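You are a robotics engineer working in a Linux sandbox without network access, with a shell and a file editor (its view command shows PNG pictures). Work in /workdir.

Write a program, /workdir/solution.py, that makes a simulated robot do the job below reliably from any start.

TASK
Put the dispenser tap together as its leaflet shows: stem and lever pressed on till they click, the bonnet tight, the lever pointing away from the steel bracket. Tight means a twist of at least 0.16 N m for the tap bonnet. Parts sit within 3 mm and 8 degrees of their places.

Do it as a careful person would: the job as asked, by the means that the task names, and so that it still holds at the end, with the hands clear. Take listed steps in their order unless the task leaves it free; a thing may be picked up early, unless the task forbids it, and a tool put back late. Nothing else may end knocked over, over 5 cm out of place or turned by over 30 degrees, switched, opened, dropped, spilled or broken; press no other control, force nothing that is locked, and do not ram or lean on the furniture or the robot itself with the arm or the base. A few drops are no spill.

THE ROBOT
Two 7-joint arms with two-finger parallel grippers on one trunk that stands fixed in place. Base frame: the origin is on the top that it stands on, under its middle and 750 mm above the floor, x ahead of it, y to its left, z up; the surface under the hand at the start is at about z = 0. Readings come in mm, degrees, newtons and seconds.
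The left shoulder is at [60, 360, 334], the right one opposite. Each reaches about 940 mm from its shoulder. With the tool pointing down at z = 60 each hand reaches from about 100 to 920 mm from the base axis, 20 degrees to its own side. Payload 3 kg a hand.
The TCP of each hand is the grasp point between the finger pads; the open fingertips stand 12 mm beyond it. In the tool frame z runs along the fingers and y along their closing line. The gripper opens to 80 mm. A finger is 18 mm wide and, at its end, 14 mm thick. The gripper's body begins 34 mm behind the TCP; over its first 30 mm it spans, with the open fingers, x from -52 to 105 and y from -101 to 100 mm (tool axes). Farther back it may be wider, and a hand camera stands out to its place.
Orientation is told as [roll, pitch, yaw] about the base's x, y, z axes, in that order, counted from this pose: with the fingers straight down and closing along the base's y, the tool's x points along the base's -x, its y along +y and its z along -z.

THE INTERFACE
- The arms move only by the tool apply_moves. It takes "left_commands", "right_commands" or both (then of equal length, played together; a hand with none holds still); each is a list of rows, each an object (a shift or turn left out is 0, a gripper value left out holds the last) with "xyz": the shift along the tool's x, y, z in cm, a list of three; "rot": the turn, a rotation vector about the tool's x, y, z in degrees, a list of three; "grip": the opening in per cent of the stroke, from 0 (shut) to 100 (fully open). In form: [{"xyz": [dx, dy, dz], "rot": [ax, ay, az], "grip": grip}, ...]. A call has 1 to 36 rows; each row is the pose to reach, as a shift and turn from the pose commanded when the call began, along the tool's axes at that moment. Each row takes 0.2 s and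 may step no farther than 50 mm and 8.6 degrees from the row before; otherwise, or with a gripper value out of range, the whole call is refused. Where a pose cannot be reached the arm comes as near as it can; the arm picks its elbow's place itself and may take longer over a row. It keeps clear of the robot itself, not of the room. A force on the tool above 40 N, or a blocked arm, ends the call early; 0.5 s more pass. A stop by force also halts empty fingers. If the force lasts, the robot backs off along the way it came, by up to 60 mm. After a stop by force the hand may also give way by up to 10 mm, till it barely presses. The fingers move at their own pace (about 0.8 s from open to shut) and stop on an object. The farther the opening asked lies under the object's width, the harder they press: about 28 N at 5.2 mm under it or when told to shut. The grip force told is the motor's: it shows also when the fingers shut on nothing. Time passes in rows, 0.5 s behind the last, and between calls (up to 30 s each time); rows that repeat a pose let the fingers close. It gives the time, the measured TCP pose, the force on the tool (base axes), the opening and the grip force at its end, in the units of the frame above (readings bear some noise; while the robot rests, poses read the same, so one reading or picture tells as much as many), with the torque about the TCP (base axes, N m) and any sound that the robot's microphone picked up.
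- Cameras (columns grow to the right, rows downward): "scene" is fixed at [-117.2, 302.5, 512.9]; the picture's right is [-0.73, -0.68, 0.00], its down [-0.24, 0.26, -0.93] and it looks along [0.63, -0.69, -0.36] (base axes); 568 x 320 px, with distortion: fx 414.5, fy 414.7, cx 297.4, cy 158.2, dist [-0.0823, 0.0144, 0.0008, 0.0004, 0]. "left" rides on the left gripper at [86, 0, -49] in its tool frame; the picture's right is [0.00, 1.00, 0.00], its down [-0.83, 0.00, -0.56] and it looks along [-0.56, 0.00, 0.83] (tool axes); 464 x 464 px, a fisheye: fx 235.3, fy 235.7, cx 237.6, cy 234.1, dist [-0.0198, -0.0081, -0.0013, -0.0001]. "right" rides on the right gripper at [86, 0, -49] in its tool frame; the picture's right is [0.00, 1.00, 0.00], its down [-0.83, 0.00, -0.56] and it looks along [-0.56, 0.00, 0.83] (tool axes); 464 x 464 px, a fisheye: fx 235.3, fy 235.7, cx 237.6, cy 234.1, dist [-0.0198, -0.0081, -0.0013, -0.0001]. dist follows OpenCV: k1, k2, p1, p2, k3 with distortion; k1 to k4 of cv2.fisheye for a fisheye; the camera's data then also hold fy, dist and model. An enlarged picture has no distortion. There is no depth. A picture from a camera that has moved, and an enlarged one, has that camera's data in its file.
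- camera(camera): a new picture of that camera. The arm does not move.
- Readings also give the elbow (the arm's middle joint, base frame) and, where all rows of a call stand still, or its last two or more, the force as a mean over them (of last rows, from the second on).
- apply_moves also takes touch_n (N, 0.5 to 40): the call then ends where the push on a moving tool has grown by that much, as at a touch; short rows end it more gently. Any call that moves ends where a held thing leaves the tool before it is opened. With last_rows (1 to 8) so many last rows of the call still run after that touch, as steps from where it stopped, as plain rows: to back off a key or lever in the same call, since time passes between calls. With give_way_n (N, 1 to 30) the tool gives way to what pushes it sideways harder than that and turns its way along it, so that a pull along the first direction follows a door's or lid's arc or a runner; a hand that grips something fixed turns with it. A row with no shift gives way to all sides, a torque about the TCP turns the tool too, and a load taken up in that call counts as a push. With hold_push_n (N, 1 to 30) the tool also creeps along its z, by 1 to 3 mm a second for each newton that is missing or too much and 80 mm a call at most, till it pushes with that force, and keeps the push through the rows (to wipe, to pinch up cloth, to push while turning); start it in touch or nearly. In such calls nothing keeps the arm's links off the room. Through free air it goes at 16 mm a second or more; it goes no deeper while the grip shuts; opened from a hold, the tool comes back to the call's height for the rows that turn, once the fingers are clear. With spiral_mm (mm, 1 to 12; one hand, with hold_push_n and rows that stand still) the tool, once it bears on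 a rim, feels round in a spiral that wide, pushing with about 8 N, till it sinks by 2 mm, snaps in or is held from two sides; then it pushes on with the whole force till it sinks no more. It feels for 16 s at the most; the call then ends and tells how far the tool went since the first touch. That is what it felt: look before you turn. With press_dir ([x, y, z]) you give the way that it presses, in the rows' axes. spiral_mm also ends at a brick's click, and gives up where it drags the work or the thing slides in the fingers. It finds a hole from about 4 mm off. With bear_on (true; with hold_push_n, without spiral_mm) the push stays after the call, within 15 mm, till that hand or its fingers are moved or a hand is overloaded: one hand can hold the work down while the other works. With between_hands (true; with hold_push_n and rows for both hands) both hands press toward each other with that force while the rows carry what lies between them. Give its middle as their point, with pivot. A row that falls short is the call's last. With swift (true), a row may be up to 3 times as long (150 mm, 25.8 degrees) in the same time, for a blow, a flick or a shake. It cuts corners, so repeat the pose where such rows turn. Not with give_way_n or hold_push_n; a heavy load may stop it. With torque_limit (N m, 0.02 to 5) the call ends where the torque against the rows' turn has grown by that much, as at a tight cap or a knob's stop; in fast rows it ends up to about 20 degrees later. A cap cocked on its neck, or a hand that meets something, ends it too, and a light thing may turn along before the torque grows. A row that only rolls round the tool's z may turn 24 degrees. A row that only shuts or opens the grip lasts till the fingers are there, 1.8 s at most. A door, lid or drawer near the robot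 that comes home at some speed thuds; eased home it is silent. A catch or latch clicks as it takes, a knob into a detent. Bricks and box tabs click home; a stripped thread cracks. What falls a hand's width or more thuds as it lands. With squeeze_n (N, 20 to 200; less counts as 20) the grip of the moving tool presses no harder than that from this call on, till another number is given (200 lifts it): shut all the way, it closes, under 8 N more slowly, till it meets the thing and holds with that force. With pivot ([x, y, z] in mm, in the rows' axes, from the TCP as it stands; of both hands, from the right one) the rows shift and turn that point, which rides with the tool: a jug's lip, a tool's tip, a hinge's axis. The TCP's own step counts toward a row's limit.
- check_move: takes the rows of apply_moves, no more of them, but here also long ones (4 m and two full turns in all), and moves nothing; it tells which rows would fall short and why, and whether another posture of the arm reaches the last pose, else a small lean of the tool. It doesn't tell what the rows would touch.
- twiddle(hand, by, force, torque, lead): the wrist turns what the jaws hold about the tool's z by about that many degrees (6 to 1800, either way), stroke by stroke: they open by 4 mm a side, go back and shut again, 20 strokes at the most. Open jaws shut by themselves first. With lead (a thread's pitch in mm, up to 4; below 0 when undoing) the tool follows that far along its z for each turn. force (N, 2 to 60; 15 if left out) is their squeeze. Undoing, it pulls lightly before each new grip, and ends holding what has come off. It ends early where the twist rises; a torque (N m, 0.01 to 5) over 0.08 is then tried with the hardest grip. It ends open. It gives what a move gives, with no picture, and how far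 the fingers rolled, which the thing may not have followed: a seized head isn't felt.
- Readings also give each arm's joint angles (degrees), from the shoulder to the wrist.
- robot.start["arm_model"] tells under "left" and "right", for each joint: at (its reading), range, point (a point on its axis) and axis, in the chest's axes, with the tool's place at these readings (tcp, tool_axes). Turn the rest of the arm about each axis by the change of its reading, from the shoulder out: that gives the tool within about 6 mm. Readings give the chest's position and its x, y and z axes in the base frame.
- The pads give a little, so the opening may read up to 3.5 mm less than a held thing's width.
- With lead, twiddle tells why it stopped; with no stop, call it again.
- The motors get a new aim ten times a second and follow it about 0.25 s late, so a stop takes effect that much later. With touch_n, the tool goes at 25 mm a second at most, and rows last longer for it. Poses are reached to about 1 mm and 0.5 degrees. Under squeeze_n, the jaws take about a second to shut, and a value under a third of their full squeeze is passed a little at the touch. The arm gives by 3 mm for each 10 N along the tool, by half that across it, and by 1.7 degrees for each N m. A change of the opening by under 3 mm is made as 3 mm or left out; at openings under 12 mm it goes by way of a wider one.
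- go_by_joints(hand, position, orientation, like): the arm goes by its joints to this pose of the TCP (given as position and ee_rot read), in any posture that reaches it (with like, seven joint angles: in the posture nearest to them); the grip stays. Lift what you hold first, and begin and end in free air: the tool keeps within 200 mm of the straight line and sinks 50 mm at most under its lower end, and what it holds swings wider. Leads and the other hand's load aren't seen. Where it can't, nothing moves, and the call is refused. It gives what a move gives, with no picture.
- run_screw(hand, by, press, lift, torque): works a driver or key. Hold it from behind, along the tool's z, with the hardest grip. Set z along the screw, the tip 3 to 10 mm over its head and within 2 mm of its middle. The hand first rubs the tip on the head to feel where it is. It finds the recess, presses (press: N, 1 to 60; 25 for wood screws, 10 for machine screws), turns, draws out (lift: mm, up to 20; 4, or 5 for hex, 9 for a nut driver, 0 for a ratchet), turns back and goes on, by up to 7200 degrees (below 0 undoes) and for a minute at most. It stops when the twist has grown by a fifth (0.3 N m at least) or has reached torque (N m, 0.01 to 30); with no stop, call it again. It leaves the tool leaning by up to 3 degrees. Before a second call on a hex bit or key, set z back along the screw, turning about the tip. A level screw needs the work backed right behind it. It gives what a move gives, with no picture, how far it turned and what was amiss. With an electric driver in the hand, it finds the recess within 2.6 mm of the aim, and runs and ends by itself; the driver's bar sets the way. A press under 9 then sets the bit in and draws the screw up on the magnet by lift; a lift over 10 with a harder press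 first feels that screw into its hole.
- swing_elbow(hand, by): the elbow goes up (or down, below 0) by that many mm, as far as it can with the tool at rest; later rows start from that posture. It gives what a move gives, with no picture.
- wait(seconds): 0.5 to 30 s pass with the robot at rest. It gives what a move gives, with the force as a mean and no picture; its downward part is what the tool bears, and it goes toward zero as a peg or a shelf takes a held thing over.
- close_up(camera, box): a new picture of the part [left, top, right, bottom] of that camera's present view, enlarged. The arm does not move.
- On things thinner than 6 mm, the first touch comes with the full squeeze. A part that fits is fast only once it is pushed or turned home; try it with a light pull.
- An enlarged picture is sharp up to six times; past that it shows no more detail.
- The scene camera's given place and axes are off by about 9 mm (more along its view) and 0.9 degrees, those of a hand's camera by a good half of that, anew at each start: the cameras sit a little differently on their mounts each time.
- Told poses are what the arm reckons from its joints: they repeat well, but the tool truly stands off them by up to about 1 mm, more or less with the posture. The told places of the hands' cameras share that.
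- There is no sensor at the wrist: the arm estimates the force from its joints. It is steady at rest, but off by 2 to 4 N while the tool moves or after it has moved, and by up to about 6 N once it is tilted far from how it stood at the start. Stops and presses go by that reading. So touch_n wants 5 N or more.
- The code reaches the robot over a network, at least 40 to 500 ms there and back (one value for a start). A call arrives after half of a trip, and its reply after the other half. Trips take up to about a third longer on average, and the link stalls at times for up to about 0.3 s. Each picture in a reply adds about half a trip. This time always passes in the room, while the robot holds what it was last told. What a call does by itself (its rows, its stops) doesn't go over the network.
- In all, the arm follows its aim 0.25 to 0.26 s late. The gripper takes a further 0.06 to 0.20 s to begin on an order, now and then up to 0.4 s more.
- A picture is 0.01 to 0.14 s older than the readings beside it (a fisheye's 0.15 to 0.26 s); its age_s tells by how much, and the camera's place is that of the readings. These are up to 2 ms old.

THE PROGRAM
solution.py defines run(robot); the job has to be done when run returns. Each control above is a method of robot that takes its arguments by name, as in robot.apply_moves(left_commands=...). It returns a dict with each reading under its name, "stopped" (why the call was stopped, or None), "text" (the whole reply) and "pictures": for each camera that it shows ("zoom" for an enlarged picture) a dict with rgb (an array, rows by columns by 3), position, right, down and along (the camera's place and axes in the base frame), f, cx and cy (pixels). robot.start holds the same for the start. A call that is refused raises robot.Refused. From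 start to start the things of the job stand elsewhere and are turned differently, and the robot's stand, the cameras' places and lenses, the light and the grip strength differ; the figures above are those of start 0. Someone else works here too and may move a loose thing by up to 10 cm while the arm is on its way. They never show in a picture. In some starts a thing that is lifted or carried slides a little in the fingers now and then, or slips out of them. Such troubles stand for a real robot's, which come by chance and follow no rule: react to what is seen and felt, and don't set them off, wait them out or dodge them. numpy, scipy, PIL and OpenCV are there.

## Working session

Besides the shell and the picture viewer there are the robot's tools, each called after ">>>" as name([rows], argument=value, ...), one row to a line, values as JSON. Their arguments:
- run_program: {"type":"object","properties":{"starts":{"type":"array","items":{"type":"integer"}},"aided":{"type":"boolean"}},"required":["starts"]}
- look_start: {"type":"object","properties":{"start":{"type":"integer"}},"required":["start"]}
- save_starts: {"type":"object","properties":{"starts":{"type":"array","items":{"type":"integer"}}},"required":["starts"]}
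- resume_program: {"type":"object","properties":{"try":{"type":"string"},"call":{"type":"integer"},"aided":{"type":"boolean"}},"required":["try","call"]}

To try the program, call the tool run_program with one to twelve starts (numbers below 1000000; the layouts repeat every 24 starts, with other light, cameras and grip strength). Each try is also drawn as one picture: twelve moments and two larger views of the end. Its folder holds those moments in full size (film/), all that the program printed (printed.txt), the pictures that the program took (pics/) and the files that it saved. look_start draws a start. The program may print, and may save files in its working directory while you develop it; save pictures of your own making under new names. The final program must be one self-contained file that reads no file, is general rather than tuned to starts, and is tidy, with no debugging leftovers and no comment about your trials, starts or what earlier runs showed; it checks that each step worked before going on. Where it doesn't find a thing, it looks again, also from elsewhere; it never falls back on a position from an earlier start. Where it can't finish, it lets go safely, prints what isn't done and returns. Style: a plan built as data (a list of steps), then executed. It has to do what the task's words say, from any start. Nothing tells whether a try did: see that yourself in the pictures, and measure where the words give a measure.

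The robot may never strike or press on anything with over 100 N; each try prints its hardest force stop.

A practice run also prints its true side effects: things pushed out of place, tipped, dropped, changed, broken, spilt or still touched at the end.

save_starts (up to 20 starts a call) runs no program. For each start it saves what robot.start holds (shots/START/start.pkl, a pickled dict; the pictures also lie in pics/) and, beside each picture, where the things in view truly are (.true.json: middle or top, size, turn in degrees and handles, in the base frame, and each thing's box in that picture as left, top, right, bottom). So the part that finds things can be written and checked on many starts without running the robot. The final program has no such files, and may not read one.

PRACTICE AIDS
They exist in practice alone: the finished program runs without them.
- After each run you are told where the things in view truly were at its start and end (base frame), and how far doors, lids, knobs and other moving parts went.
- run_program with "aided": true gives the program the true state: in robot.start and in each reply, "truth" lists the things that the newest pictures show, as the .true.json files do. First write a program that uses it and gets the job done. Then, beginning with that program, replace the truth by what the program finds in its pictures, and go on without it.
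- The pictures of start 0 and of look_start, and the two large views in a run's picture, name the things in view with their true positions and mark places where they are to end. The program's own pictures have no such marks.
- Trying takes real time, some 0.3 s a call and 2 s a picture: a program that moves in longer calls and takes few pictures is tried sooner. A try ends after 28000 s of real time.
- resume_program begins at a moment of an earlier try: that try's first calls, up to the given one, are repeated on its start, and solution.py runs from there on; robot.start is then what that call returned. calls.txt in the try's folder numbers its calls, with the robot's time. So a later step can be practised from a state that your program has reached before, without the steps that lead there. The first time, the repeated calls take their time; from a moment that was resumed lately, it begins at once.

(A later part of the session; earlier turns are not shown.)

```bash
cd /workdir && cat src/g_arm.py src/h_eye.py src/j_plan.py
```

```text
# ---------------------------------------------------------------- moving the arm

DOWN = np.diag([-1.0, 1, -1])


def tool_axes(roll, pitch, yaw):
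    return Rotation.from_euler("xyz", [roll, pitch, yaw], degrees=True).as_matrix() @ DOWN


class Arm:
    """The right arm: its latest readings, the pose that it was last told and its moves."""

    def __init__(self, robot):
        self.robot, self.clicks = robot, 0
        self.note(robot.start)

    def note(self, reply, aim=None):
        self.tool = pose(reply["right_position"], tool_axes(*reply["right_ee_rot"]))
        self.joints = np.array(reply["right_joint angles"])
        self.force, self.torque = np.array(reply["right_wrist_force"]), np.array(reply["right_torque"])
        self.opening, self.squeeze = reply["right_opening"], reply["right_grip_force"]
        self.stopped = reply["stopped"]
        self.aim = self.tool if aim is None or self.stopped else aim
        self.clicks += any("snap" in line or "click" in line for line in reply["text"].splitlines() if "heard" in line)

    def play(self, tools, opening=None, **options):
        steps = [inverse(self.aim) @ tool for tool in tools]
        grip = {} if opening is None else {"grip": float(np.clip(opening / 0.8, 0, 100))}
        rows = [{"xyz": (s[:3, 3] / 10).tolist(), "rot": turn_of(s[:3, :3]).tolist(), **grip} for s in steps]
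        self.note(self.robot.apply_moves(right_commands=rows, **options), tools[-1])

    def open(self, opening):
        self.play([self.aim] * 2, opening)

    def move(self, goal, step=8.0, turn_step=5.0, **options):
        """Goes straight to the pose, step mm to a row."""
        step = max(step, np.linalg.norm(goal[:3, 3] - self.aim[:3, 3]) / 32)
        self.play(between(self.aim, goal, step, turn_step) + [goal], **options)

    def approach(self, goal, shares=(0.5, 0.8, 1)):
        """Goes gently to the pose in legs, each making up for the lag of the last; False if it meets something."""
        start = self.tool
        for share in shares:
            tool = nudged(start, share * difference(start, goal))
            for _ in range(2):
                self.move(nudged(tool, np.clip(difference(self.tool, self.aim), -1.5, 1.5)), 3, touch_n=7)
                if not self.stopped:
                    break
            else:
                return False
        return True

    def sink(self, depth, limit, step):
        """Goes down in short steps, yielding sideways, till it is that deep, pushes with that force or hears a click.

        Gives the push at the end.
        """
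        free, floor, clicks = self.force, self.tool[2, 3] - depth, self.clicks
        for _ in range(int((depth + limit / 3) / step) + 2):
            push, left = self.force - free, self.tool[2, 3] - floor
            if push[2] > limit or left < 0.3 or self.clicks > clicks:
                break
            aside = push * (1, 1, 0)
            self.move(shifted(self.aim, 0.1 * unit(aside) * max(np.linalg.norm(aside) - 2.5, 0) - Z * min(step, left + 0.3)))
            if self.stopped:
                break
        return self.force[2] - free[2]

    def relax(self):
        self.move(self.tool)

    def take_posture(self, joints):
        tool = tool_at(joints)
        orientation = Rotation.from_matrix(tool[:3, :3] @ DOWN).as_euler("xyz", degrees=True)
        self.note(self.robot.go_by_joints(hand="right", position=tool[:3, 3].tolist(),
                                          orientation=orientation.tolist(), like=joints.tolist()), tool)


# ---------------------------------------------------------------- the hand's camera

class Pads:
    """The edges of the finger pads that the camera sees, as a model in the tool's frame."""

    LINES = np.array([((6.73, 2.04, 11.05), (7.2, 8.54, 10.84)), ((-8.82, 1.01, -5.55), (-8.71, 7.01, -5.75)),
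                      ((8.89, 9.48, -5), (8.77, 9.49, 8)), ((7.51, 8.05, -6.11), (-7.5, 8.08, -6.11)),
                      ((-8.71, 0.06, -5.5), (-8.6, 0, -1.01))])

    def seen(self, view, frame):
        runs = (self.LINES[:, 1] - self.LINES[:, 0]).repeat(10, axis=0)
        points = np.linspace(self.LINES[:, 0], self.LINES[:, 1], 10, axis=1).reshape(-1, 3) + Y * view.opening / 2
        points, runs = (np.vstack([a, a * (1, -1, 1)]) for a in (points, runs))
        shown = view.frames(carry(frame, points))
        return points[shown], unit(runs[shown]), np.linalg.norm(runs[shown], axis=1) / 9


def aimed(place, target, yaw):
    """The tool's pose that has the camera at the place, looking at the target, its picture's foot toward yaw."""
    along = unit(np.subtract(target, place))
    right = unit(np.cross(heading(yaw), along))
    return pose(place, np.c_[right, np.cross(along, right), along]) @ inverse(MOUNT)


class Eye:
    """Takes pictures with the right hand's camera and keeps the estimate of how it is mounted."""

    def __init__(self, robot, arm):
        self.robot, self.arm, self.mount = robot, arm, MOUNT
        self.lens = View(robot.start["pictures"]["right"], np.eye(4), 80, np.eye(4))

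    def view(self, picture):
        axes = np.c_[picture["right"], picture["down"], picture["along"]] @ MOUNT[:3, :3].T
        tool = pose(self.arm.tool[:3, 3], Rotation.from_matrix(axes).as_matrix())
        return View(picture, tool, self.arm.opening, self.mount)

    def wide(self):
        return self.view(self.robot.camera(camera="right")["pictures"]["right"])

    def patch(self, middle, half):
        """An enlarged picture of a square of sight lines, given by their slopes to the camera's axis."""
        corners = box(middle[0] + half * np.array([-1, 1]), middle[1] + half * np.array([-1, 1]), [1])
        u, v = self.lens.project(corners).T.reshape(2, 2, 2)
        last = len(self.lens.rgb) - 1
        left, top = np.clip([u[0].max(), v[:, 0].max()], 0, last - 24)
        right, bottom = np.clip([u[1].min(), v[:, 1].min()], [left + 24, top + 24], last)
        reply = self.robot.close_up(camera="right", box=[int(round(a)) for a in (left, top, right, bottom)])
        return self.view(reply["pictures"]["zoom"])

    def close(self, points, border):
        """An enlarged picture of the points, with a border of so many mm."""
        points = carry(inverse(self.arm.tool @ self.mount), points)
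        depth = np.maximum(points[:, 2:], 20)
        slopes = np.clip(points[:, :2] / depth, -1.3, 1.3)
        low, high = (slopes - border / depth).min(0), (slopes + border / depth).max(0)
        return self.patch((low + high) / 2, max((high - low).max() / 2, 0.17))

    def place_by_pads(self, views):
        """Finds where the camera sits from pictures of the fingers; gives the share of their edges that fits."""
        local = [View(view.picture, np.eye(4), view.opening, MOUNT) for view in views]
        sight = unit(-MOUNT[:3, 3])
        sideways = grid(9, 0.9) @ np.array([Y, np.cross(sight, Y), sight])
        found = search(Pads(), local, [pose(sight * d) for d in range(-21, 22, 2)], sideways, 0.9, 4)
        frame, support = max((fit(Pads(), local, f, springs(20, 20, 20, 0.01, 0.01, 0.01), [2, 1.2, 0.8, 0.5, 0.4])
                              for f in found), key=lambda result: result[1])
        self.mount = inverse(frame) @ MOUNT
        return support


# ---------------------------------------------------------------- planning grips and ways

HOVER, TRAVEL_GAP, TAP_LEVEL = 45.0, 18.0, 45.0
# Costs: of setting a part down to grip it anew, and of a plan that is good enough to look no further.
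REGRIP, FAIR = 8.0, 14.0
# How far off its middle the hand may take a part, which one finger then sweeps along the table.
SWEEPS = (0, -12, 12, -22, 22)
NOTHING = (np.inf, None)


def first(pair):
    return pair[0]


def cheapest(options, price, slack=0.0):
    """The best, give or take the slack, of rising (least cost, option) pairs; price gives the further cost and outcome."""
    best = NOTHING
    for least, option in options:
        if least + slack >= best[0]:
            break
        further, result = price(option)
        if least + further < best[0]:
            best = (least + further, result)
    return best


def joint_cost(path, near=None):
    """For each posture, a cost for being near a joint's limit, and far from the other posture."""
    ease = np.minimum(np.minimum(joint_room(path), 171 - path[:, 3]), 20)
    change = 0 if near is None else np.maximum(abs(path - near).max(1) - 60, 0) / 60
    return np.where(ease > 3.5, 25 / np.maximum(ease, 1) - 1.25, np.inf) + change


def room_cost(solids, path):
    room = np.minimum(links_gap(solids, path), 25)
    return np.where(room > 0, 30 / (np.maximum(room, 0) + 5) - 1, np.inf)


def posture_for(solids, tools, near):
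    """The cost of the handiest posture from which the arm can follow the tool poses, and that posture."""
    found = postures(tools[-1], 5)
    found = found[joint_cost(found) < np.inf]
    if not len(found):
        return NOTHING
    costs = joint_cost(found, near) + room_cost(solids, found)

    def price(index):
        path = np.vstack([found[index], *follow(found[index], tools[-2::-1])])
        strain = joint_cost(path) + room_cost(solids, path)
        return strain.max() - strain[0] + max(abs(np.diff(path, axis=0)).max(initial=0) - 8, 0), path[-1]

    return cheapest([(costs[i], i) for i in np.argsort(costs)[:18:3]], price, 0.7)


class Reach:
    """A way for the hand to come down to a pose: against which direction, from which posture and how far open.

    lean is a turn that the hand starts with and gives up as it comes down.
    """

    def __init__(self, goal, up, joints, opening, lean=np.zeros(3)):
        self.goal, self.up, self.joints, self.opening = goal, up, joints, opening
        self.way = np.r_[up, lean / HOVER]

    def above(self, height):
        return nudged(self.goal, self.way * height)

    def height_of(self, tool):
        return (tool - self.goal)[:3, 3] @ self.up


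def descent(tool, up, heights):
    return [shifted(tool, up * height) for height in heights]


def way_in(solids, tool, ups, width, passing, give):
    """The cost, goal, direction and opening for bringing the hand to the pose, short by up to give where it must be.

    width is the opening on the part, passing the least that gets past it.
    """
    for play in (10, 5):
        opening = min(passing + play, 80)
        closing = np.linspace(width, opening, int((opening - width) / 24) + 2)
        lifts = np.linspace(0, give, 13)
        lifts = lifts[HAND_CORNERS.gaps(solids, descent(tool, ups[0], lifts), opening, 1) >= SLIT]
        goals = (shifted(tool, ups[0] * lift) for lift in lifts)
        goal = next((g for g in goals if FINE_HAND.gaps(solids, [g], closing, 1).min() >= SLIT), None)
        if goal is None or opening < passing + 4:
            continue
        rooms = [FINE_HAND.gaps(solids, descent(goal, up, (4, 10, 18, 30, HOVER)), opening, 4) for up in ups]
        room, up = max(((r.min() + r[-1] / 4 - 1, up) for r, up in zip(rooms, ups) if r.min() >= SLIT), key=first, default=(-9, None))
        if room > (2 if play > 5 else -9):
            return (10 - play) / 3 + 1.5 * (4 - room) + 2 * (goal - tool)[2, 3] / give, (goal, up, opening)
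    return NOTHING


def spins(part, frame):
    """The poses that are the same to a part."""
    if not part.round:
        return frame[None]
    upright = abs(frame[2, 2]) > 0.995
    angles = yaw_of(frame[0 if upright else 2, :3]) + np.arange(0, 360, 7.5 if upright else 15)
    frames = np.tile(frame, (len(angles), 1, 1))
    frames[:, :3, :3] = frame[:3, :3] @ about(2, np.radians(angles))
    return frames


def holds(frames, grip):
    """Those of a lying part's poses in which the grip comes from above, and a cost for the hand's slant in each."""
    rises = np.clip(frames[:, 2, :3] @ grip.tool[:3, :3], -1, 1)
    lean, skew = np.degrees(np.arccos(-rises[:, 2])), np.degrees(np.arcsin(abs(rises[:, 1])))
    fit_ = (lean < 62) & (skew < 42)
    return frames[fit_], (lean / 20 + skew / 8)[fit_]


def free_places(solids, tap, near):
    """A few places on the bare table with much room round them, each with a cost."""
    places = box(np.arange(240, 521, 20), tap[1, 3] + np.arange(-260, 161, 20), [0])
    room = gap(solids, places[:, None] + 10 * Z, enough=100)
    costs = ((100 - room) / 10 + np.maximum(350 - np.linalg.norm((places - SHOULDER)[:, :2], axis=1), 0) / 25
             + np.linalg.norm(places - near, axis=1) / 200)
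    found = []
    for index in np.argsort(costs):
        if room[index] > 40 and len(found) < 3 and all(np.linalg.norm(places[index] - p) > 70 for _, p in found):
            found.append((costs[index] - costs.min(), places[index]))
    return found


class Planner:
    """Plans how to get one part into the tap. Each plan is a cost and an outcome; spoilt tool poses cost more."""

    def __init__(self, world, part, near, spoilt):
        self.world, self.part, self.near, self.spoilt = world, part, near, spoilt
        self.solids = world.solids(but=part)
        self.fitting, self.setting_down, self.from_rest = map(functools.cache, (self.fitting, self.setting_down, self.from_rest))
        self.rests = [(cost + 3 * rank, rank, frame)
                      for cost, place in free_places(self.solids[1:], world.tap, tool_at(near)[:3, 3])
                      for rank, up in enumerate(part.rests) for frame in part.resting(up, range(0, 360, 30), place)]

    def reach(self, tool, ups, width, passing, give):
        cost, way = way_in(self.solids, tool, ups, width, passing, give)
        if way is None:
            return NOTHING
        goal, up, opening = way
        strain, joints = posture_for(self.solids, descent(goal, up, np.linspace(HOVER, 0, 4)), self.near)
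        alike = [np.linalg.norm(difference(goal, other) / (12, 12, 12, 25, 25, 25)) < 1 for other in self.spoilt]
        return cost + strain + 8 * sum(alike), Reach(goal, up, joints, opening)

    def on_table(self, frame, grip, tool, give):
        """The reach for a lying part: from straight above or along the fingers."""
        ups = [unit(Z - tool[:3, 1] * tool[2, 1]), -tool[:3, 2]]
        ups = [Z] if frame[2, 3] > TAP_LEVEL else ups if angle(*ups) > 8 else ups[:1]
        tools = [t for up in ups for t in descent(tool, up, range(0, 25, 4))]
        local = carry_each(np.array([inverse(t) @ frame for t in tools]), self.part.skin)
        passing = 2 * abs(local[(abs(local[..., 0]) < 11) & (local[..., 2] < 13.5), 1]).max(initial=0)
        return self.reach(tool, ups, grip.width, max(passing, grip.width), give)

    def at_tap(self, tools, width, give):
        """The reach for the handiest of some tool poses over the tap."""
        costs = [joint_cost(postures(tool, 8), self.near).min(initial=np.inf) for tool in tools]
        return cheapest([(costs[i], i) for i in np.argsort(costs)],
                        lambda i: shifted_cost(self.reach(tools[i], [Z], width, width, give), -costs[i]), 3)

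    def fitting(self, grip):
        """The reach that puts the part, held in that grip, into the tap."""
        tools = spins(self.part, self.world.in_tap(self.part.landing))[::2] @ grip.tool
        if grip.rough or angle(tools[0][:3, 2], -Z) > 100 or abs(tools[0][2, 1]) > 0.7:
            return NOTHING
        low_camera = max(45 - carry(tools[0], MOUNT[:3, 3])[2] + tools[0][2, 3], 0) / 10
        return shifted_cost(self.at_tap(tools, grip.width, max(self.part.fall, 0.1)), low_camera)

    def from_above(self, height, width, aside=0):
        """The reach that has the lowest edge of the fingertips at that height, aside of the tap's axis."""
        down = pose(self.world.in_tap(height)[:3, 3], DOWN)
        tools = [spun(down, yaw) @ pose(axes=turn(pitch * Y)) @ pose((6.5 * np.sign(pitch), aside, -12))
                 for yaw in range(0, 360, 30) for pitch in (0, -14, 14)]
        return self.at_tap(tools, width, 0.1)

    def turning(self, height, width, stroke):
        """The reach that has the fingers round the tap's axis, the wrist wound back so that it can roll by the stroke."""
        def leaned(joints, yaw):
            reach = Reach(tool_at(joints), Z, None, width, 10 * heading(yaw))
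            path = follow(joints, [reach.above(height) for height in np.linspace(0, HOVER, 4)[1:]])
            reach.joints = path[-1]
            return (joint_cost(path) + room_cost(self.solids, path)).max(), reach

        def price(joints):
            tools = [spun(tool_at(joints), by) for by in np.linspace(0, stroke, 11)]
            if FINE_HAND.gaps(self.solids, tools, width, 1).min() < SLIT:
                return NOTHING
            return min((leaned(joints, yaw) for yaw in range(0, 360, 60)), key=first)

        starts = postures(pose(self.world.in_tap(height + 12)[:3, 3], DOWN), 3)
        starts[:, 6] = JOINT_RANGE[6].mean() - stroke / 3
        costs = joint_cost(starts, self.near) + room_cost(self.solids, starts)
        return cheapest([(costs[i], starts[i]) for i in np.argsort(costs)[:30:2]], price)

    def from_rest(self, index):
        """The cost of going on from one of the places of rest."""
        _, rank, frame = self.rests[index]
        return min(self.pick(frame, self.fitting, FAIR)[0], 30 + 10 * rank)

    def setting_down(self, grip):
        """The pose in which to lay the part down from that grip, and the reach for it."""
        def price(option):
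            index, frame = option
            cost, reach = self.on_table(frame, grip, frame @ grip.tool, 3)
            return NOTHING if cost == np.inf else (cost + self.from_rest(index), (frame, reach))

        options = [(REGRIP + cost + slant, (index, same)) for index, (cost, _, frame) in enumerate(self.rests)
                   for same, slant in zip(*holds(spins(self.part, frame)[::2], grip))]
        return cheapest(sorted(options, key=first), price, FAIR)

    def candidates(self, frame, grips, sweeps, limit):
        """The ways to grip a lying part that the hand may have room for, the cheapest first."""
        frames, rows = spins(self.part, frame), []
        for grip in grips:
            sames, slants = holds(frames, grip)
            for twist, sweep in itertools.product(grip.twists, sweeps) if len(sames) else ():
                points, tools = carry_each(sames, grip.point[None])[:, 0], sames @ grip.tool
                axes = about(2, np.radians(twist))
                tools[:, :3, :3], tools[:, :3, 3] = axes @ tools[:, :3, :3], points + (tools[:, :3, 3] - points) @ axes.T
                tools[:, :3, 3] += sweep * tools[:, :3, 1]
                costs = grip.cost + slants + abs(twist) / 6 + (4 + abs(sweep) / 4 if sweep else 0)
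                rows += [(cost, (same, grip, tool, sweep)) for cost, same, tool in zip(costs, sames, tools)
                         if cost < limit and (not sweep or abs(tool[2, 1]) < 0.06)]
        rows.sort(key=first)
        for start in range(0, len(rows), 200):
            some = rows[start:start + 200]
            for hand in (HAND_CORNERS, COARSE_HAND):
                tools = [shifted(tool, grip.give * Z) for _, (_, grip, tool, _) in some]
                openings = [grip.width + 2 * abs(sweep) + 5 for _, (_, grip, _, sweep) in some]
                some = list(itertools.compress(some, hand.gaps(self.solids, tools, openings, 1) >= SLIT)) if some else []
            yield from some

    def pick(self, frame, onward, limit=np.inf):
        """The part's pose, the grip and the reach for picking it up; onward plans the grip's use."""
        direct, known = onward == self.fitting, {}

        def price(option):
            same, grip, tool, sweep = option
            swept = carry(same, self.part.skin) + np.linspace(2 * Z, 2 * Z + sweep * tool[:3, 1], 5)[1:, None]
            if known.get(grip) == np.inf or sweep and gap(self.solids, swept, enough=1).min() < 0:
                return NOTHING
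            cost, reach = self.on_table(same, grip, tool, grip.give)
            if cost < np.inf:
                known[grip] = onward(grip)[0]
            return cost + known.get(grip, 0), (same, grip.like(grip.tool, rough=True) if sweep else grip, reach)

        grips = [grip for grip in self.part.grips if not (direct and grip.rough)]
        on_bare_table = carry(frame, self.part.skin)[:, 2].min() < 1.5 and carry(frame, self.part.middle)[2] < 13
        sweeps = SWEEPS if on_bare_table and not direct else SWEEPS[:1]
        return cheapest(self.candidates(frame, grips, sweeps, limit), price, 4 if direct else FAIR + REGRIP)

    def best_pick(self, frame):
        direct = self.pick(frame, self.fitting)
        return direct if direct[0] < FAIR + REGRIP else min(direct, self.pick(frame, self.setting_down), key=first)


def shifted_cost(plan, by):
    return plan[0] + by, plan[1]


def route(solids, start, goal, opening, load):
    """Postures that lead from one to the other while the arm, and the points of its load, keep clear."""
    def gaps(path):
        tools = tool_at(path)
        least = np.minimum(links_gap(solids, path) + 10, COARSE_HAND.gaps(solids, tools, opening, TRAVEL_GAP))
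        return np.minimum(least, gap(solids, carry_each(tools, load), enough=TRAVEL_GAP)) if len(load) else least

    def farthest(a, b):
        """The last posture on the way from a to b up to which all is clear."""
        path = np.linspace(a, b, int(abs(b - a).max() / 2.5) + 2)
        needed = np.minimum((slack + 0.25 * abs(path[:, None] - ends).max(2)).min(1), TRAVEL_GAP)
        for k in range(1, len(path), 8):
            blocked = np.flatnonzero(gaps(path[k:k + 8]) < needed[k:k + 8])
            if len(blocked):
                return path[k + blocked[0] - 1]
        return b

    def grow(tree, target):
        way = min(tree, key=lambda way: np.linalg.norm((way[-1] - target) * (1, 1, 1, 1, 0.6, 0.6, 0.4)))
        reached = farthest(way[-1], target)
        if reached is not target:
            reached = way[-1] + 0.8 * (reached - way[-1])
        tree.append(way + [reached])
        return tree[-1]

    ends = np.array([start, goal])
    slack = np.minimum(gaps(ends) - 1.5, 8)
    chance, trees = np.random.default_rng(0), ([[start]], [[goal]])
    ways = [start], grow(trees[1], start)
    for count in range(1500):
        if ways[0][-1] is ways[1][-1]:
            way, steps = ways[0] + ways[1][-2::-1], [start]
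            while steps[-1] is not goal:
                after = next(i for i, posture in enumerate(way) if posture is steps[-1]) + 1
                steps.append(next((p for p in way[:after:-1] if farthest(steps[-1], p) is p), way[after]))
            return steps[1:]
        side = count % 2
        via = ends[side] + chance.uniform() ** 2 * (ends[1 - side] - ends[side]) + chance.normal(0, min(10 + count / 6, 60), 7)
        way = grow(trees[side], np.clip(via, JOINT_RANGE[:, 0] + 6, JOINT_RANGE[:, 1] - 6))
        ways = (way, grow(trees[1 - side], way[-1]))[::1 - 2 * side]
    raise Failed("there is no clear way for the arm")
```

```bash
cd /workdir && cat src/i_survey.py
```

```text
# ---------------------------------------------------------------- surveying the table

# Where the camera stands, what it looks at, and how it is turned.
STATIONS = ((((290, -240, 400), (330, -340, 0), 25), ((270, -350, 400), (330, -440, 0), -20),
             ((450, -380, 400), (340, -400, 0), 0)),
            (((370, -170, 400), (330, -240, 0), 10), ((240, -300, 410), (340, -330, 0), 0),
             ((380, -375, 400), (330, -460, 0), -8)))
TILES, TILE_HALF = list(itertools.product((-0.62, 0, 0.62), (-0.35, 0.27))), 0.36
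# Maps of the table have one cell to the millimetre, rows along x and columns along y.
MAP_CORNER, MAP_SIZE = np.array([60, -820]), (600, 860)


def map_points(height, step=1):
    x, y = np.meshgrid(*[c + np.arange(0, n, step) for c, n in zip(MAP_CORNER, MAP_SIZE)], indexing="ij")
    return np.dstack([x, y, np.full(x.shape, height)]).astype(float)


def enlarged(coarse):
    """A map of every fifth cell, drawn out to all cells."""
    cells = (map_points(0)[..., 1::-1] - MAP_CORNER[::-1]) / 5
    return sample(coarse.astype(np.float32), cells)


def cell_of(points):
    return np.round(np.asarray(points)[..., :2] - MAP_CORNER).astype(int)


class Station:
    """The pictures from one standpoint, and the map of the table that they give.

    colours are logarithms, zero for the table's middle tone.
    """

    def __init__(self, wide, tiles):
        self.wide, self.tiles = wide, tiles
        points = map_points(0, 5)
        pixels = wide.project(points)
        coarse = sample(wide.rgb, pixels) + 1.0
        total, weight = sample(wide.rgb, enlarged(pixels)).astype(np.float32) / 10, np.full(MAP_SIZE, 0.1, np.float32)
        for tile in tiles:
            pixels, inside = tile.project(points), tile.frames(points)
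            if inside.sum() > 100:
                gain = np.median(coarse[inside] / (sample(tile.rgb, pixels)[inside] + 1.0), axis=0)
                pixels = enlarged(np.clip(pixels, -500, 1000))
                share = np.clip(np.minimum(pixels, len(tile.rgb) - 1 - pixels).min(2), 0, 40)
                total += sample(tile.rgb, pixels) * (share[..., None] * gain).astype(np.float32)
                weight += share
        shown = wide.shows(points.reshape(-1, 3)).reshape(points.shape[:2])
        self.shown = enlarged(ndimage.binary_erosion(shown, iterations=3, border_value=1)) > 0.99
        sharp = np.log(total / weight[..., None] + 8)
        self.colours = cv2.GaussianBlur(sharp, (0, 0), 1)
        self.texture = np.clip(abs((sharp - self.colours).mean(2)) / 0.06 - 0.3, 0, 1)
        self.colours -= np.median(self.colours[self.shown & (weight > 1)], axis=0)
        slope = np.linalg.norm([cv2.Sobel(self.colours, cv2.CV_32F, *d) / 8 for d in ((1, 0), (0, 1))], axis=(0, 3))
        self.edges = np.clip(slope / 0.04 - 0.5, 0, 1)
        self.open = self.shown.copy()

    def shadow(self, points, height=0.0):
        """Where the points show on the map of the level at that height."""
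        eye = self.wide.eye
        return eye + (points - eye) * (eye[2] - height) / np.maximum(eye[2] - points[:, 2:], 30)

    def cover(self, clouds, frame, border):
        """The cells of the map that convex solids hide."""
        mask = np.zeros(MAP_SIZE, np.uint8)
        for cloud in clouds:
            cells = cell_of(self.shadow(carry(frame, cloud)))[:, ::-1]
            cv2.fillConvexPoly(mask, cv2.convexHull(cells.astype(np.int32)), 1)
        return cv2.dilate(mask, cv2.getStructuringElement(cv2.MORPH_ELLIPSE, (2 * border + 1,) * 2)) > 0

    def block(self, clouds, frame, border):
        self.open &= ~self.cover(clouds, frame, border)

    def mute(self, model, frame):
        """Weakens a known thing's edges in the map."""
        mask = np.zeros(MAP_SIZE, np.uint8)
        for row, column in cell_of(self.shadow(carry(frame, model.seen(self.wide, frame)[0]))):
            cv2.circle(mask, (int(column), int(row)), 3, 1, -1)
        self.texture[mask > 0] *= 0.5

    def cue(self, part):
        """Where the map has the look of the part."""
        red, green, blue = np.moveaxis(self.colours, 2, 0)
        if part is CUP:
            return red - green > 0.4
        if part is LEVER:
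            return blue - red > 0.6
        if part is STEM:
            around = cv2.morphologyEx(green, cv2.MORPH_CLOSE, np.ones((25, 25), np.uint8))
            return np.clip((around - green) / 0.4 - 0.5, 0, 1) * (abs(red - blue) < 0.3) * cv2.blur(self.edges, (9, 9))
        if part is BONNET:
            around = cv2.morphologyEx(blue, cv2.MORPH_OPEN, np.ones((51, 51), np.uint8))
            return np.clip((blue - around) / 0.3 - 0.5, 0, 1) * (abs(red - blue) < 0.3) * (cv2.blur(self.edges, (15, 15)) > 0.1)
        return self.texture

    def tiles_of(self, points):
        return [tile for tile in self.tiles if tile.frames(points).any()]

    def best_tile(self, point):
        return min(self.tiles, key=lambda tile: abs(tile.project(point) - len(tile.rgb) / 2).max())


def blend(maps, masks):
    """The mean of one map from each station, over those that see a cell; what only one sees counts half."""
    return (np.array(maps) * masks).sum(0) / np.maximum(np.sum(masks, axis=0), 2)


def best_line(evidence, slopes, length):
    """The best stretch of that length nearly along the map's rows: mean evidence, middle cell, slope."""
    rows, columns = evidence.shape
    best = []
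    for slope in slopes:
        shear = np.array([[1, 0, 0], [slope, 1, -slope * columns / 2]])
        sheared = cv2.warpAffine(evidence.astype(np.float32), shear, (columns, rows),
                                 flags=cv2.INTER_LINEAR | cv2.WARP_INVERSE_MAP)
        means = cv2.blur(sheared, (length, 1), borderType=cv2.BORDER_CONSTANT)
        row, column = np.unravel_index(means.argmax(), means.shape)
        best.append((means.max(), np.array([row + slope * (column - columns / 2), column]), slope))
    return max(best, key=lambda line: line[0])


def find_wall(stations):
    """The pose of the wall on the right: origin on its foot, y into the room."""
    def dark_line(station):
        grey = cv2.GaussianBlur(station.colours.mean(2), (0, 0), sigmaX=1, sigmaY=4)
        return np.clip((np.roll(grey, 6, 1) + np.roll(grey, -6, 1) - 2 * grey) / 0.12, 0, 1)

    evidence = blend([dark_line(s) for s in stations], [s.shown for s in stations])[:, :int(SHOULDER[1] - 100 - MAP_CORNER[1])]
    strength, cell, slope = best_line(evidence.T, np.arange(-0.2, 0.2, 0.005), 400)
    if strength < 0.35:
        raise Failed("the wall's foot is not to be seen")
    return pose([*(cell[::-1] + MAP_CORNER), 0], turn(Z * np.degrees(np.arctan(slope))))


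def find_leaflet(stations):
    """The pose of the leaflet that stands behind the work."""
    def brightening(station):
        grey = cv2.GaussianBlur(station.colours[..., 0], (0, 0), sigmaX=4, sigmaY=1)
        return np.clip((np.roll(grey, -2, 0) - np.maximum(np.roll(grey, 2, 0), np.roll(grey, 5, 0))) / 0.12, 0, 1)

    evidence = blend([brightening(s) for s in stations], [s.shown for s in stations])
    evidence[:300] = 0
    strength, cell, slope = best_line(evidence, np.arange(-0.5, 0.5, 0.008), 420)
    if strength < 0.25:
        raise Failed("the leaflet's foot is not to be seen")
    frame = pose([*(cell + MAP_CORNER), 0], turn(-Z * np.degrees(np.arctan(slope))))
    views = [s.wide for s in stations]
    frame, = search(LEAFLET, views, [frame], np.outer(np.arange(-40, 41, 2), frame[:3, 1]), 2.5, 1)
    return fit(LEAFLET, views, frame, springs(2, 10, 0.1, 0.1, 0.1, 0.5), [6, 4, 3])[0]


def last(result):
    return result[-1]


def peaks(cue, count, apart, least):
    """Places on the table where a map is highest."""
    cue, found = cue.copy(), []
    while len(found) < count and cue.max() > least:
        cell = np.unravel_index(cue.argmax(), cue.shape)
        found.append(np.r_[cell + MAP_CORNER, 0.0])
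        cv2.circle(cue, (int(cell[1]), int(cell[0])), apart, 0, -1)
    return found


def wood_patches(stations):
    """The corners of a rectangle round each wooden thing."""
    warmth = blend([s.colours[..., :2].mean(2) - s.colours[..., 2] > 0.25 for s in stations], [s.shown for s in stations])
    wood = cv2.morphologyEx((warmth > 0.45).astype(np.uint8), cv2.MORPH_OPEN, np.ones((9, 9), np.uint8))
    outlines = cv2.findContours(wood, cv2.RETR_EXTERNAL, cv2.CHAIN_APPROX_SIMPLE)[0]
    return [np.c_[cv2.boxPoints(cv2.minAreaRect(o))[:, ::-1] + MAP_CORNER, np.zeros(4)]
            for o in outlines if cv2.contourArea(o) > 2500]


def fit_board(stations, corners):
    """The pose of the parts board in a wooden patch, and the share of its edges that fits."""
    long = max(corners[1] - corners[0], corners[2] - corners[1], key=np.linalg.norm)
    views = [tile for s in stations for tile in s.tiles_of(np.vstack([corners, corners.mean(0)]))]
    guesses = [pose(corners.mean(0), turn(Z * (yaw_of(long) + by))) for by in (-6, 0, 6)]
    stiffness = springs(9, 9, 2, 0.5, 0.5, 5)
    frame, _ = fit(BOARD, views, search(BOARD, views, guesses, grid(24, 3), 3, 1)[0], stiffness, [6, 4, 2])
    return max((fit(BOARD, views, spun(frame, side), stiffness, [2, 1.5, 1]) for side in (0, 180)), key=last)


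def find_tap(stations, patches):
    """The pose of the tap's body on its bracket, and the pictures that show it."""
    woods = [np.vstack([corners, corners + 25 * Z]) for corners in patches]
    busy = blend([s.edges for s in stations], [s.open & ~s.cover(woods, np.eye(4), 10) for s in stations])
    busy = cv2.GaussianBlur(busy, (0, 0), 18)
    for place in peaks(busy, 4, 60, 0.02):
        views = [s.best_tile(place + 30 * Z) for s in stations]
        guesses = search(TAP, views, [pose(place, turn(Z * yaw)) for yaw in range(0, 360, 10)], grid(42, 3), 3, 3)
        frame, support = max((fit(TAP, views, g, springs(9, 9, 3, 0.3, 0.3, 9), [5, 3, 2, 1.5, 1]) for g in guesses), key=last)
        if support > 0.3:
            return frame, [tile for s in stations for tile in s.tiles_of(carry(frame, TAP.points))]
    raise Failed("the tap's body is not to be seen")


def calibrate(mount, tap, tap_views, pad_views):
    """Refines the camera's mount and the tap's pose together, from pictures of the tap and of the fingers."""
    def through(view, thing):
        return view.camera @ inverse(view.tool @ thing[0]) @ thing[1]

    sightings = [(v, TAP, lambda m, t, v=v: through(v, (m, t))) for v in tap_views]
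    sightings += [(v, Pads(), lambda m, t, v=v: through(v, (m, v.tool))) for v in pad_views]
    (mount, tap), _ = adjust(sightings, [mount, tap], springs(9, 9, 9, 0.7, 0.7, 0.7, 9, 9, 0.3, 0.05, 0.05, 3),
                                   [3, 2, 1.5, 1, 1, 0.7, 0.5], [mount, pose(tap[:3, 3] * (1, 1, 0), turn(Z * yaw_of(tap[:3, 0])))])
    return mount, tap


def fit_part(part, views, guess, reach, tilt):
    """Fits a lying part, letting its slant change by about tilt degrees."""
    stiffness = springs(9, 9, max(tilt / 3, 0.15), tilt, tilt, 30)
    return fit(part.shape, views, guess, stiffness, [reach, 2, 1.3, 1, 0.7, 0.7], part.middle)


def or_leaning(part, views, frame, support):
    """The fit of a part at rest, or, where that is poor, the fit of a leaning one if it is clearly better."""
    if support > part.sure:
        return frame, support
    leaning_frame, leaning_support = fit_part(part, views, fit_part(part, views, frame, 4, 30)[0], 2, 30)
    return max((frame, support), (leaning_frame, leaning_support - 0.08), key=last)


def locate_resting(part, views, place, levels, up):
    """The likeliest pose of a part that lies near the place with that side up, and how well it fits."""
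    guesses = [frame for level in levels for frame in part.resting(up, range(0, 360, 12), (*place[:2], level))]
    guesses = search(part.shape, views, guesses, grid(15, 1.5), 1.5, 4)
    return or_leaning(part, views, *max((fit_part(part, views, g, 3, 0.2) for g in guesses), key=last))


def locate_any(part, views, place, levels):
    """The same for a part that has fallen over or leans on something."""
    heights = np.arange(0, levels[-1] - levels[0] + 8, 3.5)
    slants = [np.eye(3)] if part.round else [turn(Z * roll) for roll in range(0, 360, 20)]
    guesses = [part.lying(turn(Z * yaw) @ turn(Y * tilt) @ slant, (*place[:2], levels[0]))
               for tilt in range(0, 181, 18) for slant in slants
               for yaw in np.linspace(0, 360, int(20 * np.sin(np.radians(tilt))) + 1, endpoint=False)]
    guesses = search(part.shape, views, guesses, grid(12.5, 2.5, heights), 2.5, 90)
    guesses = search(part.shape, views, guesses, grid(2.4, 1.2, (-2.4, -1.2, 0, 1.2, 2.4)), 1.2, 10)
    frame, support = max((fit_part(part, views, g, 5, 15) for g in guesses), key=last)
    found = [locate_resting(part, views, place, levels, up) for up in part.rests]
    return max([found[0], (frame, support - 0.08)] + [(f, s - 0.04) for f, s in found[1:]], key=last)


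def fit_held(part, view, guess, grip, lifted):
    """The pose of a part between the fingers, and how well it fits.

    One picture tells little of distance. So, if it has moved at all, a lifted part is taken to have slid downward,
    and one that still lies on the table along it; either may have swivelled.
    """
    closing = view.tool[:3, 1]
    guess = shifted(guess, -closing * ((carry(guess, grip.point) - view.tool[:3, 3]) @ closing))
    point, down = carry(guess, grip.point), unit(closing * closing[2] - Z)
    way, sight = down if lifted else np.cross(closing, down), unit(point - view.eye)
    outer = np.kron(np.eye(2), np.c_[np.cross(closing, way), closing, way])

    def attempt(start):
        moved = np.linalg.norm(carry(start, grip.point) - point) + np.linalg.norm(difference(guess, start)[3:]) / 3
        stiffness = outer @ springs(0.2 + moved / 8, 1, 3, part.sway, part.sway, part.sway) @ outer.T
        stiffness[:3, :3] += np.outer(sight, sight) / (0.35 + moved / 8) ** 2
        frame, support = fit(part.shape, [view], start, stiffness, [2, 1.3, 1, 0.7, 0.5, 0.5], grip.point)
        return part.unspun(frame, guess), support - (0.03 + moved / 100 if moved > 0.01 else 0) / min(part.sway, 1) ** 0.5

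    swivels = [turn(by * closing) for by in range(-36, 37, 6)] if lifted or part.round else [turn(by * Z) for by in range(-16, 17, 4)]
    slides = np.outer(np.arange(-8, 12), way)
    starts = [guess] + search(part.shape, [view], [guess], slides, 1, 1)
    starts += search(part.shape, [view], [pivoted(guess, point, axes) for axes in swivels], slides, 1, 3)
    return max(map(attempt, starts), key=last)


def fit_in_tap(part, views, tap):
    """The pose of a part that should sit in the tap, and how well it fits."""
    heights = np.arange(part.seat - 1, part.landing + 1.1, 0.5)
    guess, = search(part.shape, views, [spun(tap, 180)], np.outer(heights, Z), 0.7, 1)
    tight = fit(part.shape, views, guess, springs(0.3, 0.3, 3, 1, 1, 10), [1.5, 1, 0.7, 0.5, 0.5], part.middle)
    if tight[1] > part.sure:
        return tight
    starts = [pivoted(guess, carry(guess, part.middle), turn(by * heading(yaw))) for by in (8, 16) for yaw in range(0, 360, 45)]
    starts = search(part.shape, views, starts + [guess], grid(3, 1.5, np.arange(0, part.brink - part.seat, 1.5)), 1.5, 3)
    frame, support = max((fit(part.shape, views, s, springs(2, 2, 5, 9, 9, 20), [2, 1.3, 1, 0.7, 0.5], part.middle)
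                          for s in starts), key=last)
    return max(tight, (frame, support - 0.1), key=last)


class World:
    """What stands on the table: the obstacles, the poses of the loose parts and the heights of those in the tap."""

    def __init__(self):
        self.tap, self.board, self.fixed, self.places, self.seated = None, None, [], {}, {}

    def read_room(self, stations):
        """Finds the wall and the leaflet; gives the wooden patches between them."""
        wall, leaflet = find_wall(stations), find_leaflet(stations)
        self.fixed = [Solid([box((-400, 1400), (-1400, 900), (-200, 0))]),
                      Solid([box((-900, 900), (-300, 0), (0, 1500))], wall, 1.5),
                      Solid([LEAFLET_BULK], leaflet, 3), Solid([TRUNK])]
        for station in stations:
            station.block([LEAFLET_BULK], leaflet, 8)
            station.block([box((-900, 900), (-900, 0), [0])], wall, 5)
            station.block([lathe((90, 0), (75, 250)) + SHOULDER * (1, 1, 0), TRUNK], np.eye(4), 12)
        return wood_patches(stations)

    def read(self, stations):
        """Finds all that can have moved."""
        boards = [(None, 0.35)]
        for corners in self.read_room(stations):
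            if corners[:, 1].min() < self.tap[1, 3] + 60:
                boards.append(fit_board(stations, corners))
                continue
            x, y, _ = corners.min(0)
            other_kit = [box((x, 900), (y, 900), (0, 140)), box((x - 40, 900), (y + 110, 900), (0, 280))]
            self.fixed.append(Solid(other_kit, margin=5))
            for station in stations:
                station.block(other_kit[:1], np.eye(4), 10)
        self.board = max(boards, key=last)[0]
        if self.board is not None:
            self.fixed.append(Solid([BOARD.clouds[0], *PEGS], self.board, 0.5))
        self.read_parts(stations)

    def levels(self, place):
        """The heights that a part near that place may lie on."""
        if self.board is None:
            return [0.0]
        outside = (abs(carry(inverse(self.board), place)) - BOARD.points.max(0))[:2].max()
        return [level for level, possible in ((0.0, outside > -22), (BOARD_TOP, outside < 22)) if possible]

    def parts(self, but=None):
        frames = {**self.places, **{part: self.in_tap(height) for part, height in self.seated.items()}}
        return [(part, frame) for part, frame in frames.items() if part is not but]

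    def blockers(self, but=None):
        things = [(TAP, self.tap), (BOARD, self.board)] + [(part.shape, frame) for part, frame in self.parts(but)]
        return [(shape, frame) for shape, frame in things if frame is not None]

    def solids(self, but=None):
        tap = [] if self.tap is None else [Solid(TAP_BULK, self.tap, 1.5)]
        return self.fixed + tap + [Solid(part.bulk, frame, 1) for part, frame in self.parts(but)]

    def in_tap(self, height):
        """A part's pose on the tap's axis; its x, the lever's paddle, points away from the bracket."""
        return spun(shifted(self.tap, height * Z), 180)

    def read_parts(self, stations):
        """Finds as many of the loose parts as it can, the most striking first."""
        self.places = {}
        for station in stations:
            station.block(TAP_BULK[:4], self.tap, 3)
            station.mute(TAP, self.tap)
            for part, frame in self.parts():
                station.block(part.bulk, frame, 4)
            if self.board is not None:
                station.mute(BOARD, self.board)
        for part in (LEVER, CUP, STEM, BONNET, SPRING):
            frame = None if part in self.seated else self.find(part, stations)
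            if frame is not None:
                self.places[part] = frame
                for station in stations:
                    station.block(part.bulk, frame, 4)

    def find(self, part, stations):
        cue = blend([s.cue(part) for s in stations], [s.open for s in stations])
        cue = cv2.GaussianBlur(cue, (0, 0), part.radius / 2)
        eye = np.mean([s.wide.eye for s in stations], axis=0)
        places = [place + (eye - place) * (np.mean(self.levels(place)) + 9) / eye[2]
                  for place in peaks(cue, 4, int(part.radius) + 8, max(0.6 * cue.max(), 0.05))]
        for usual, least in ((True, part.sure), (False, part.sure - 0.15)):
            for place in places:
                views = [s.best_tile(place) for s in stations]
                for view in views:
                    view.blockers[1:] = self.blockers()
                frame, support = (locate_resting(part, views, place, self.levels(place), part.rests[0]) if usual
                                  else locate_any(part, views, place, self.levels(place)))
                if support > least:
                    return frame
        return None
```

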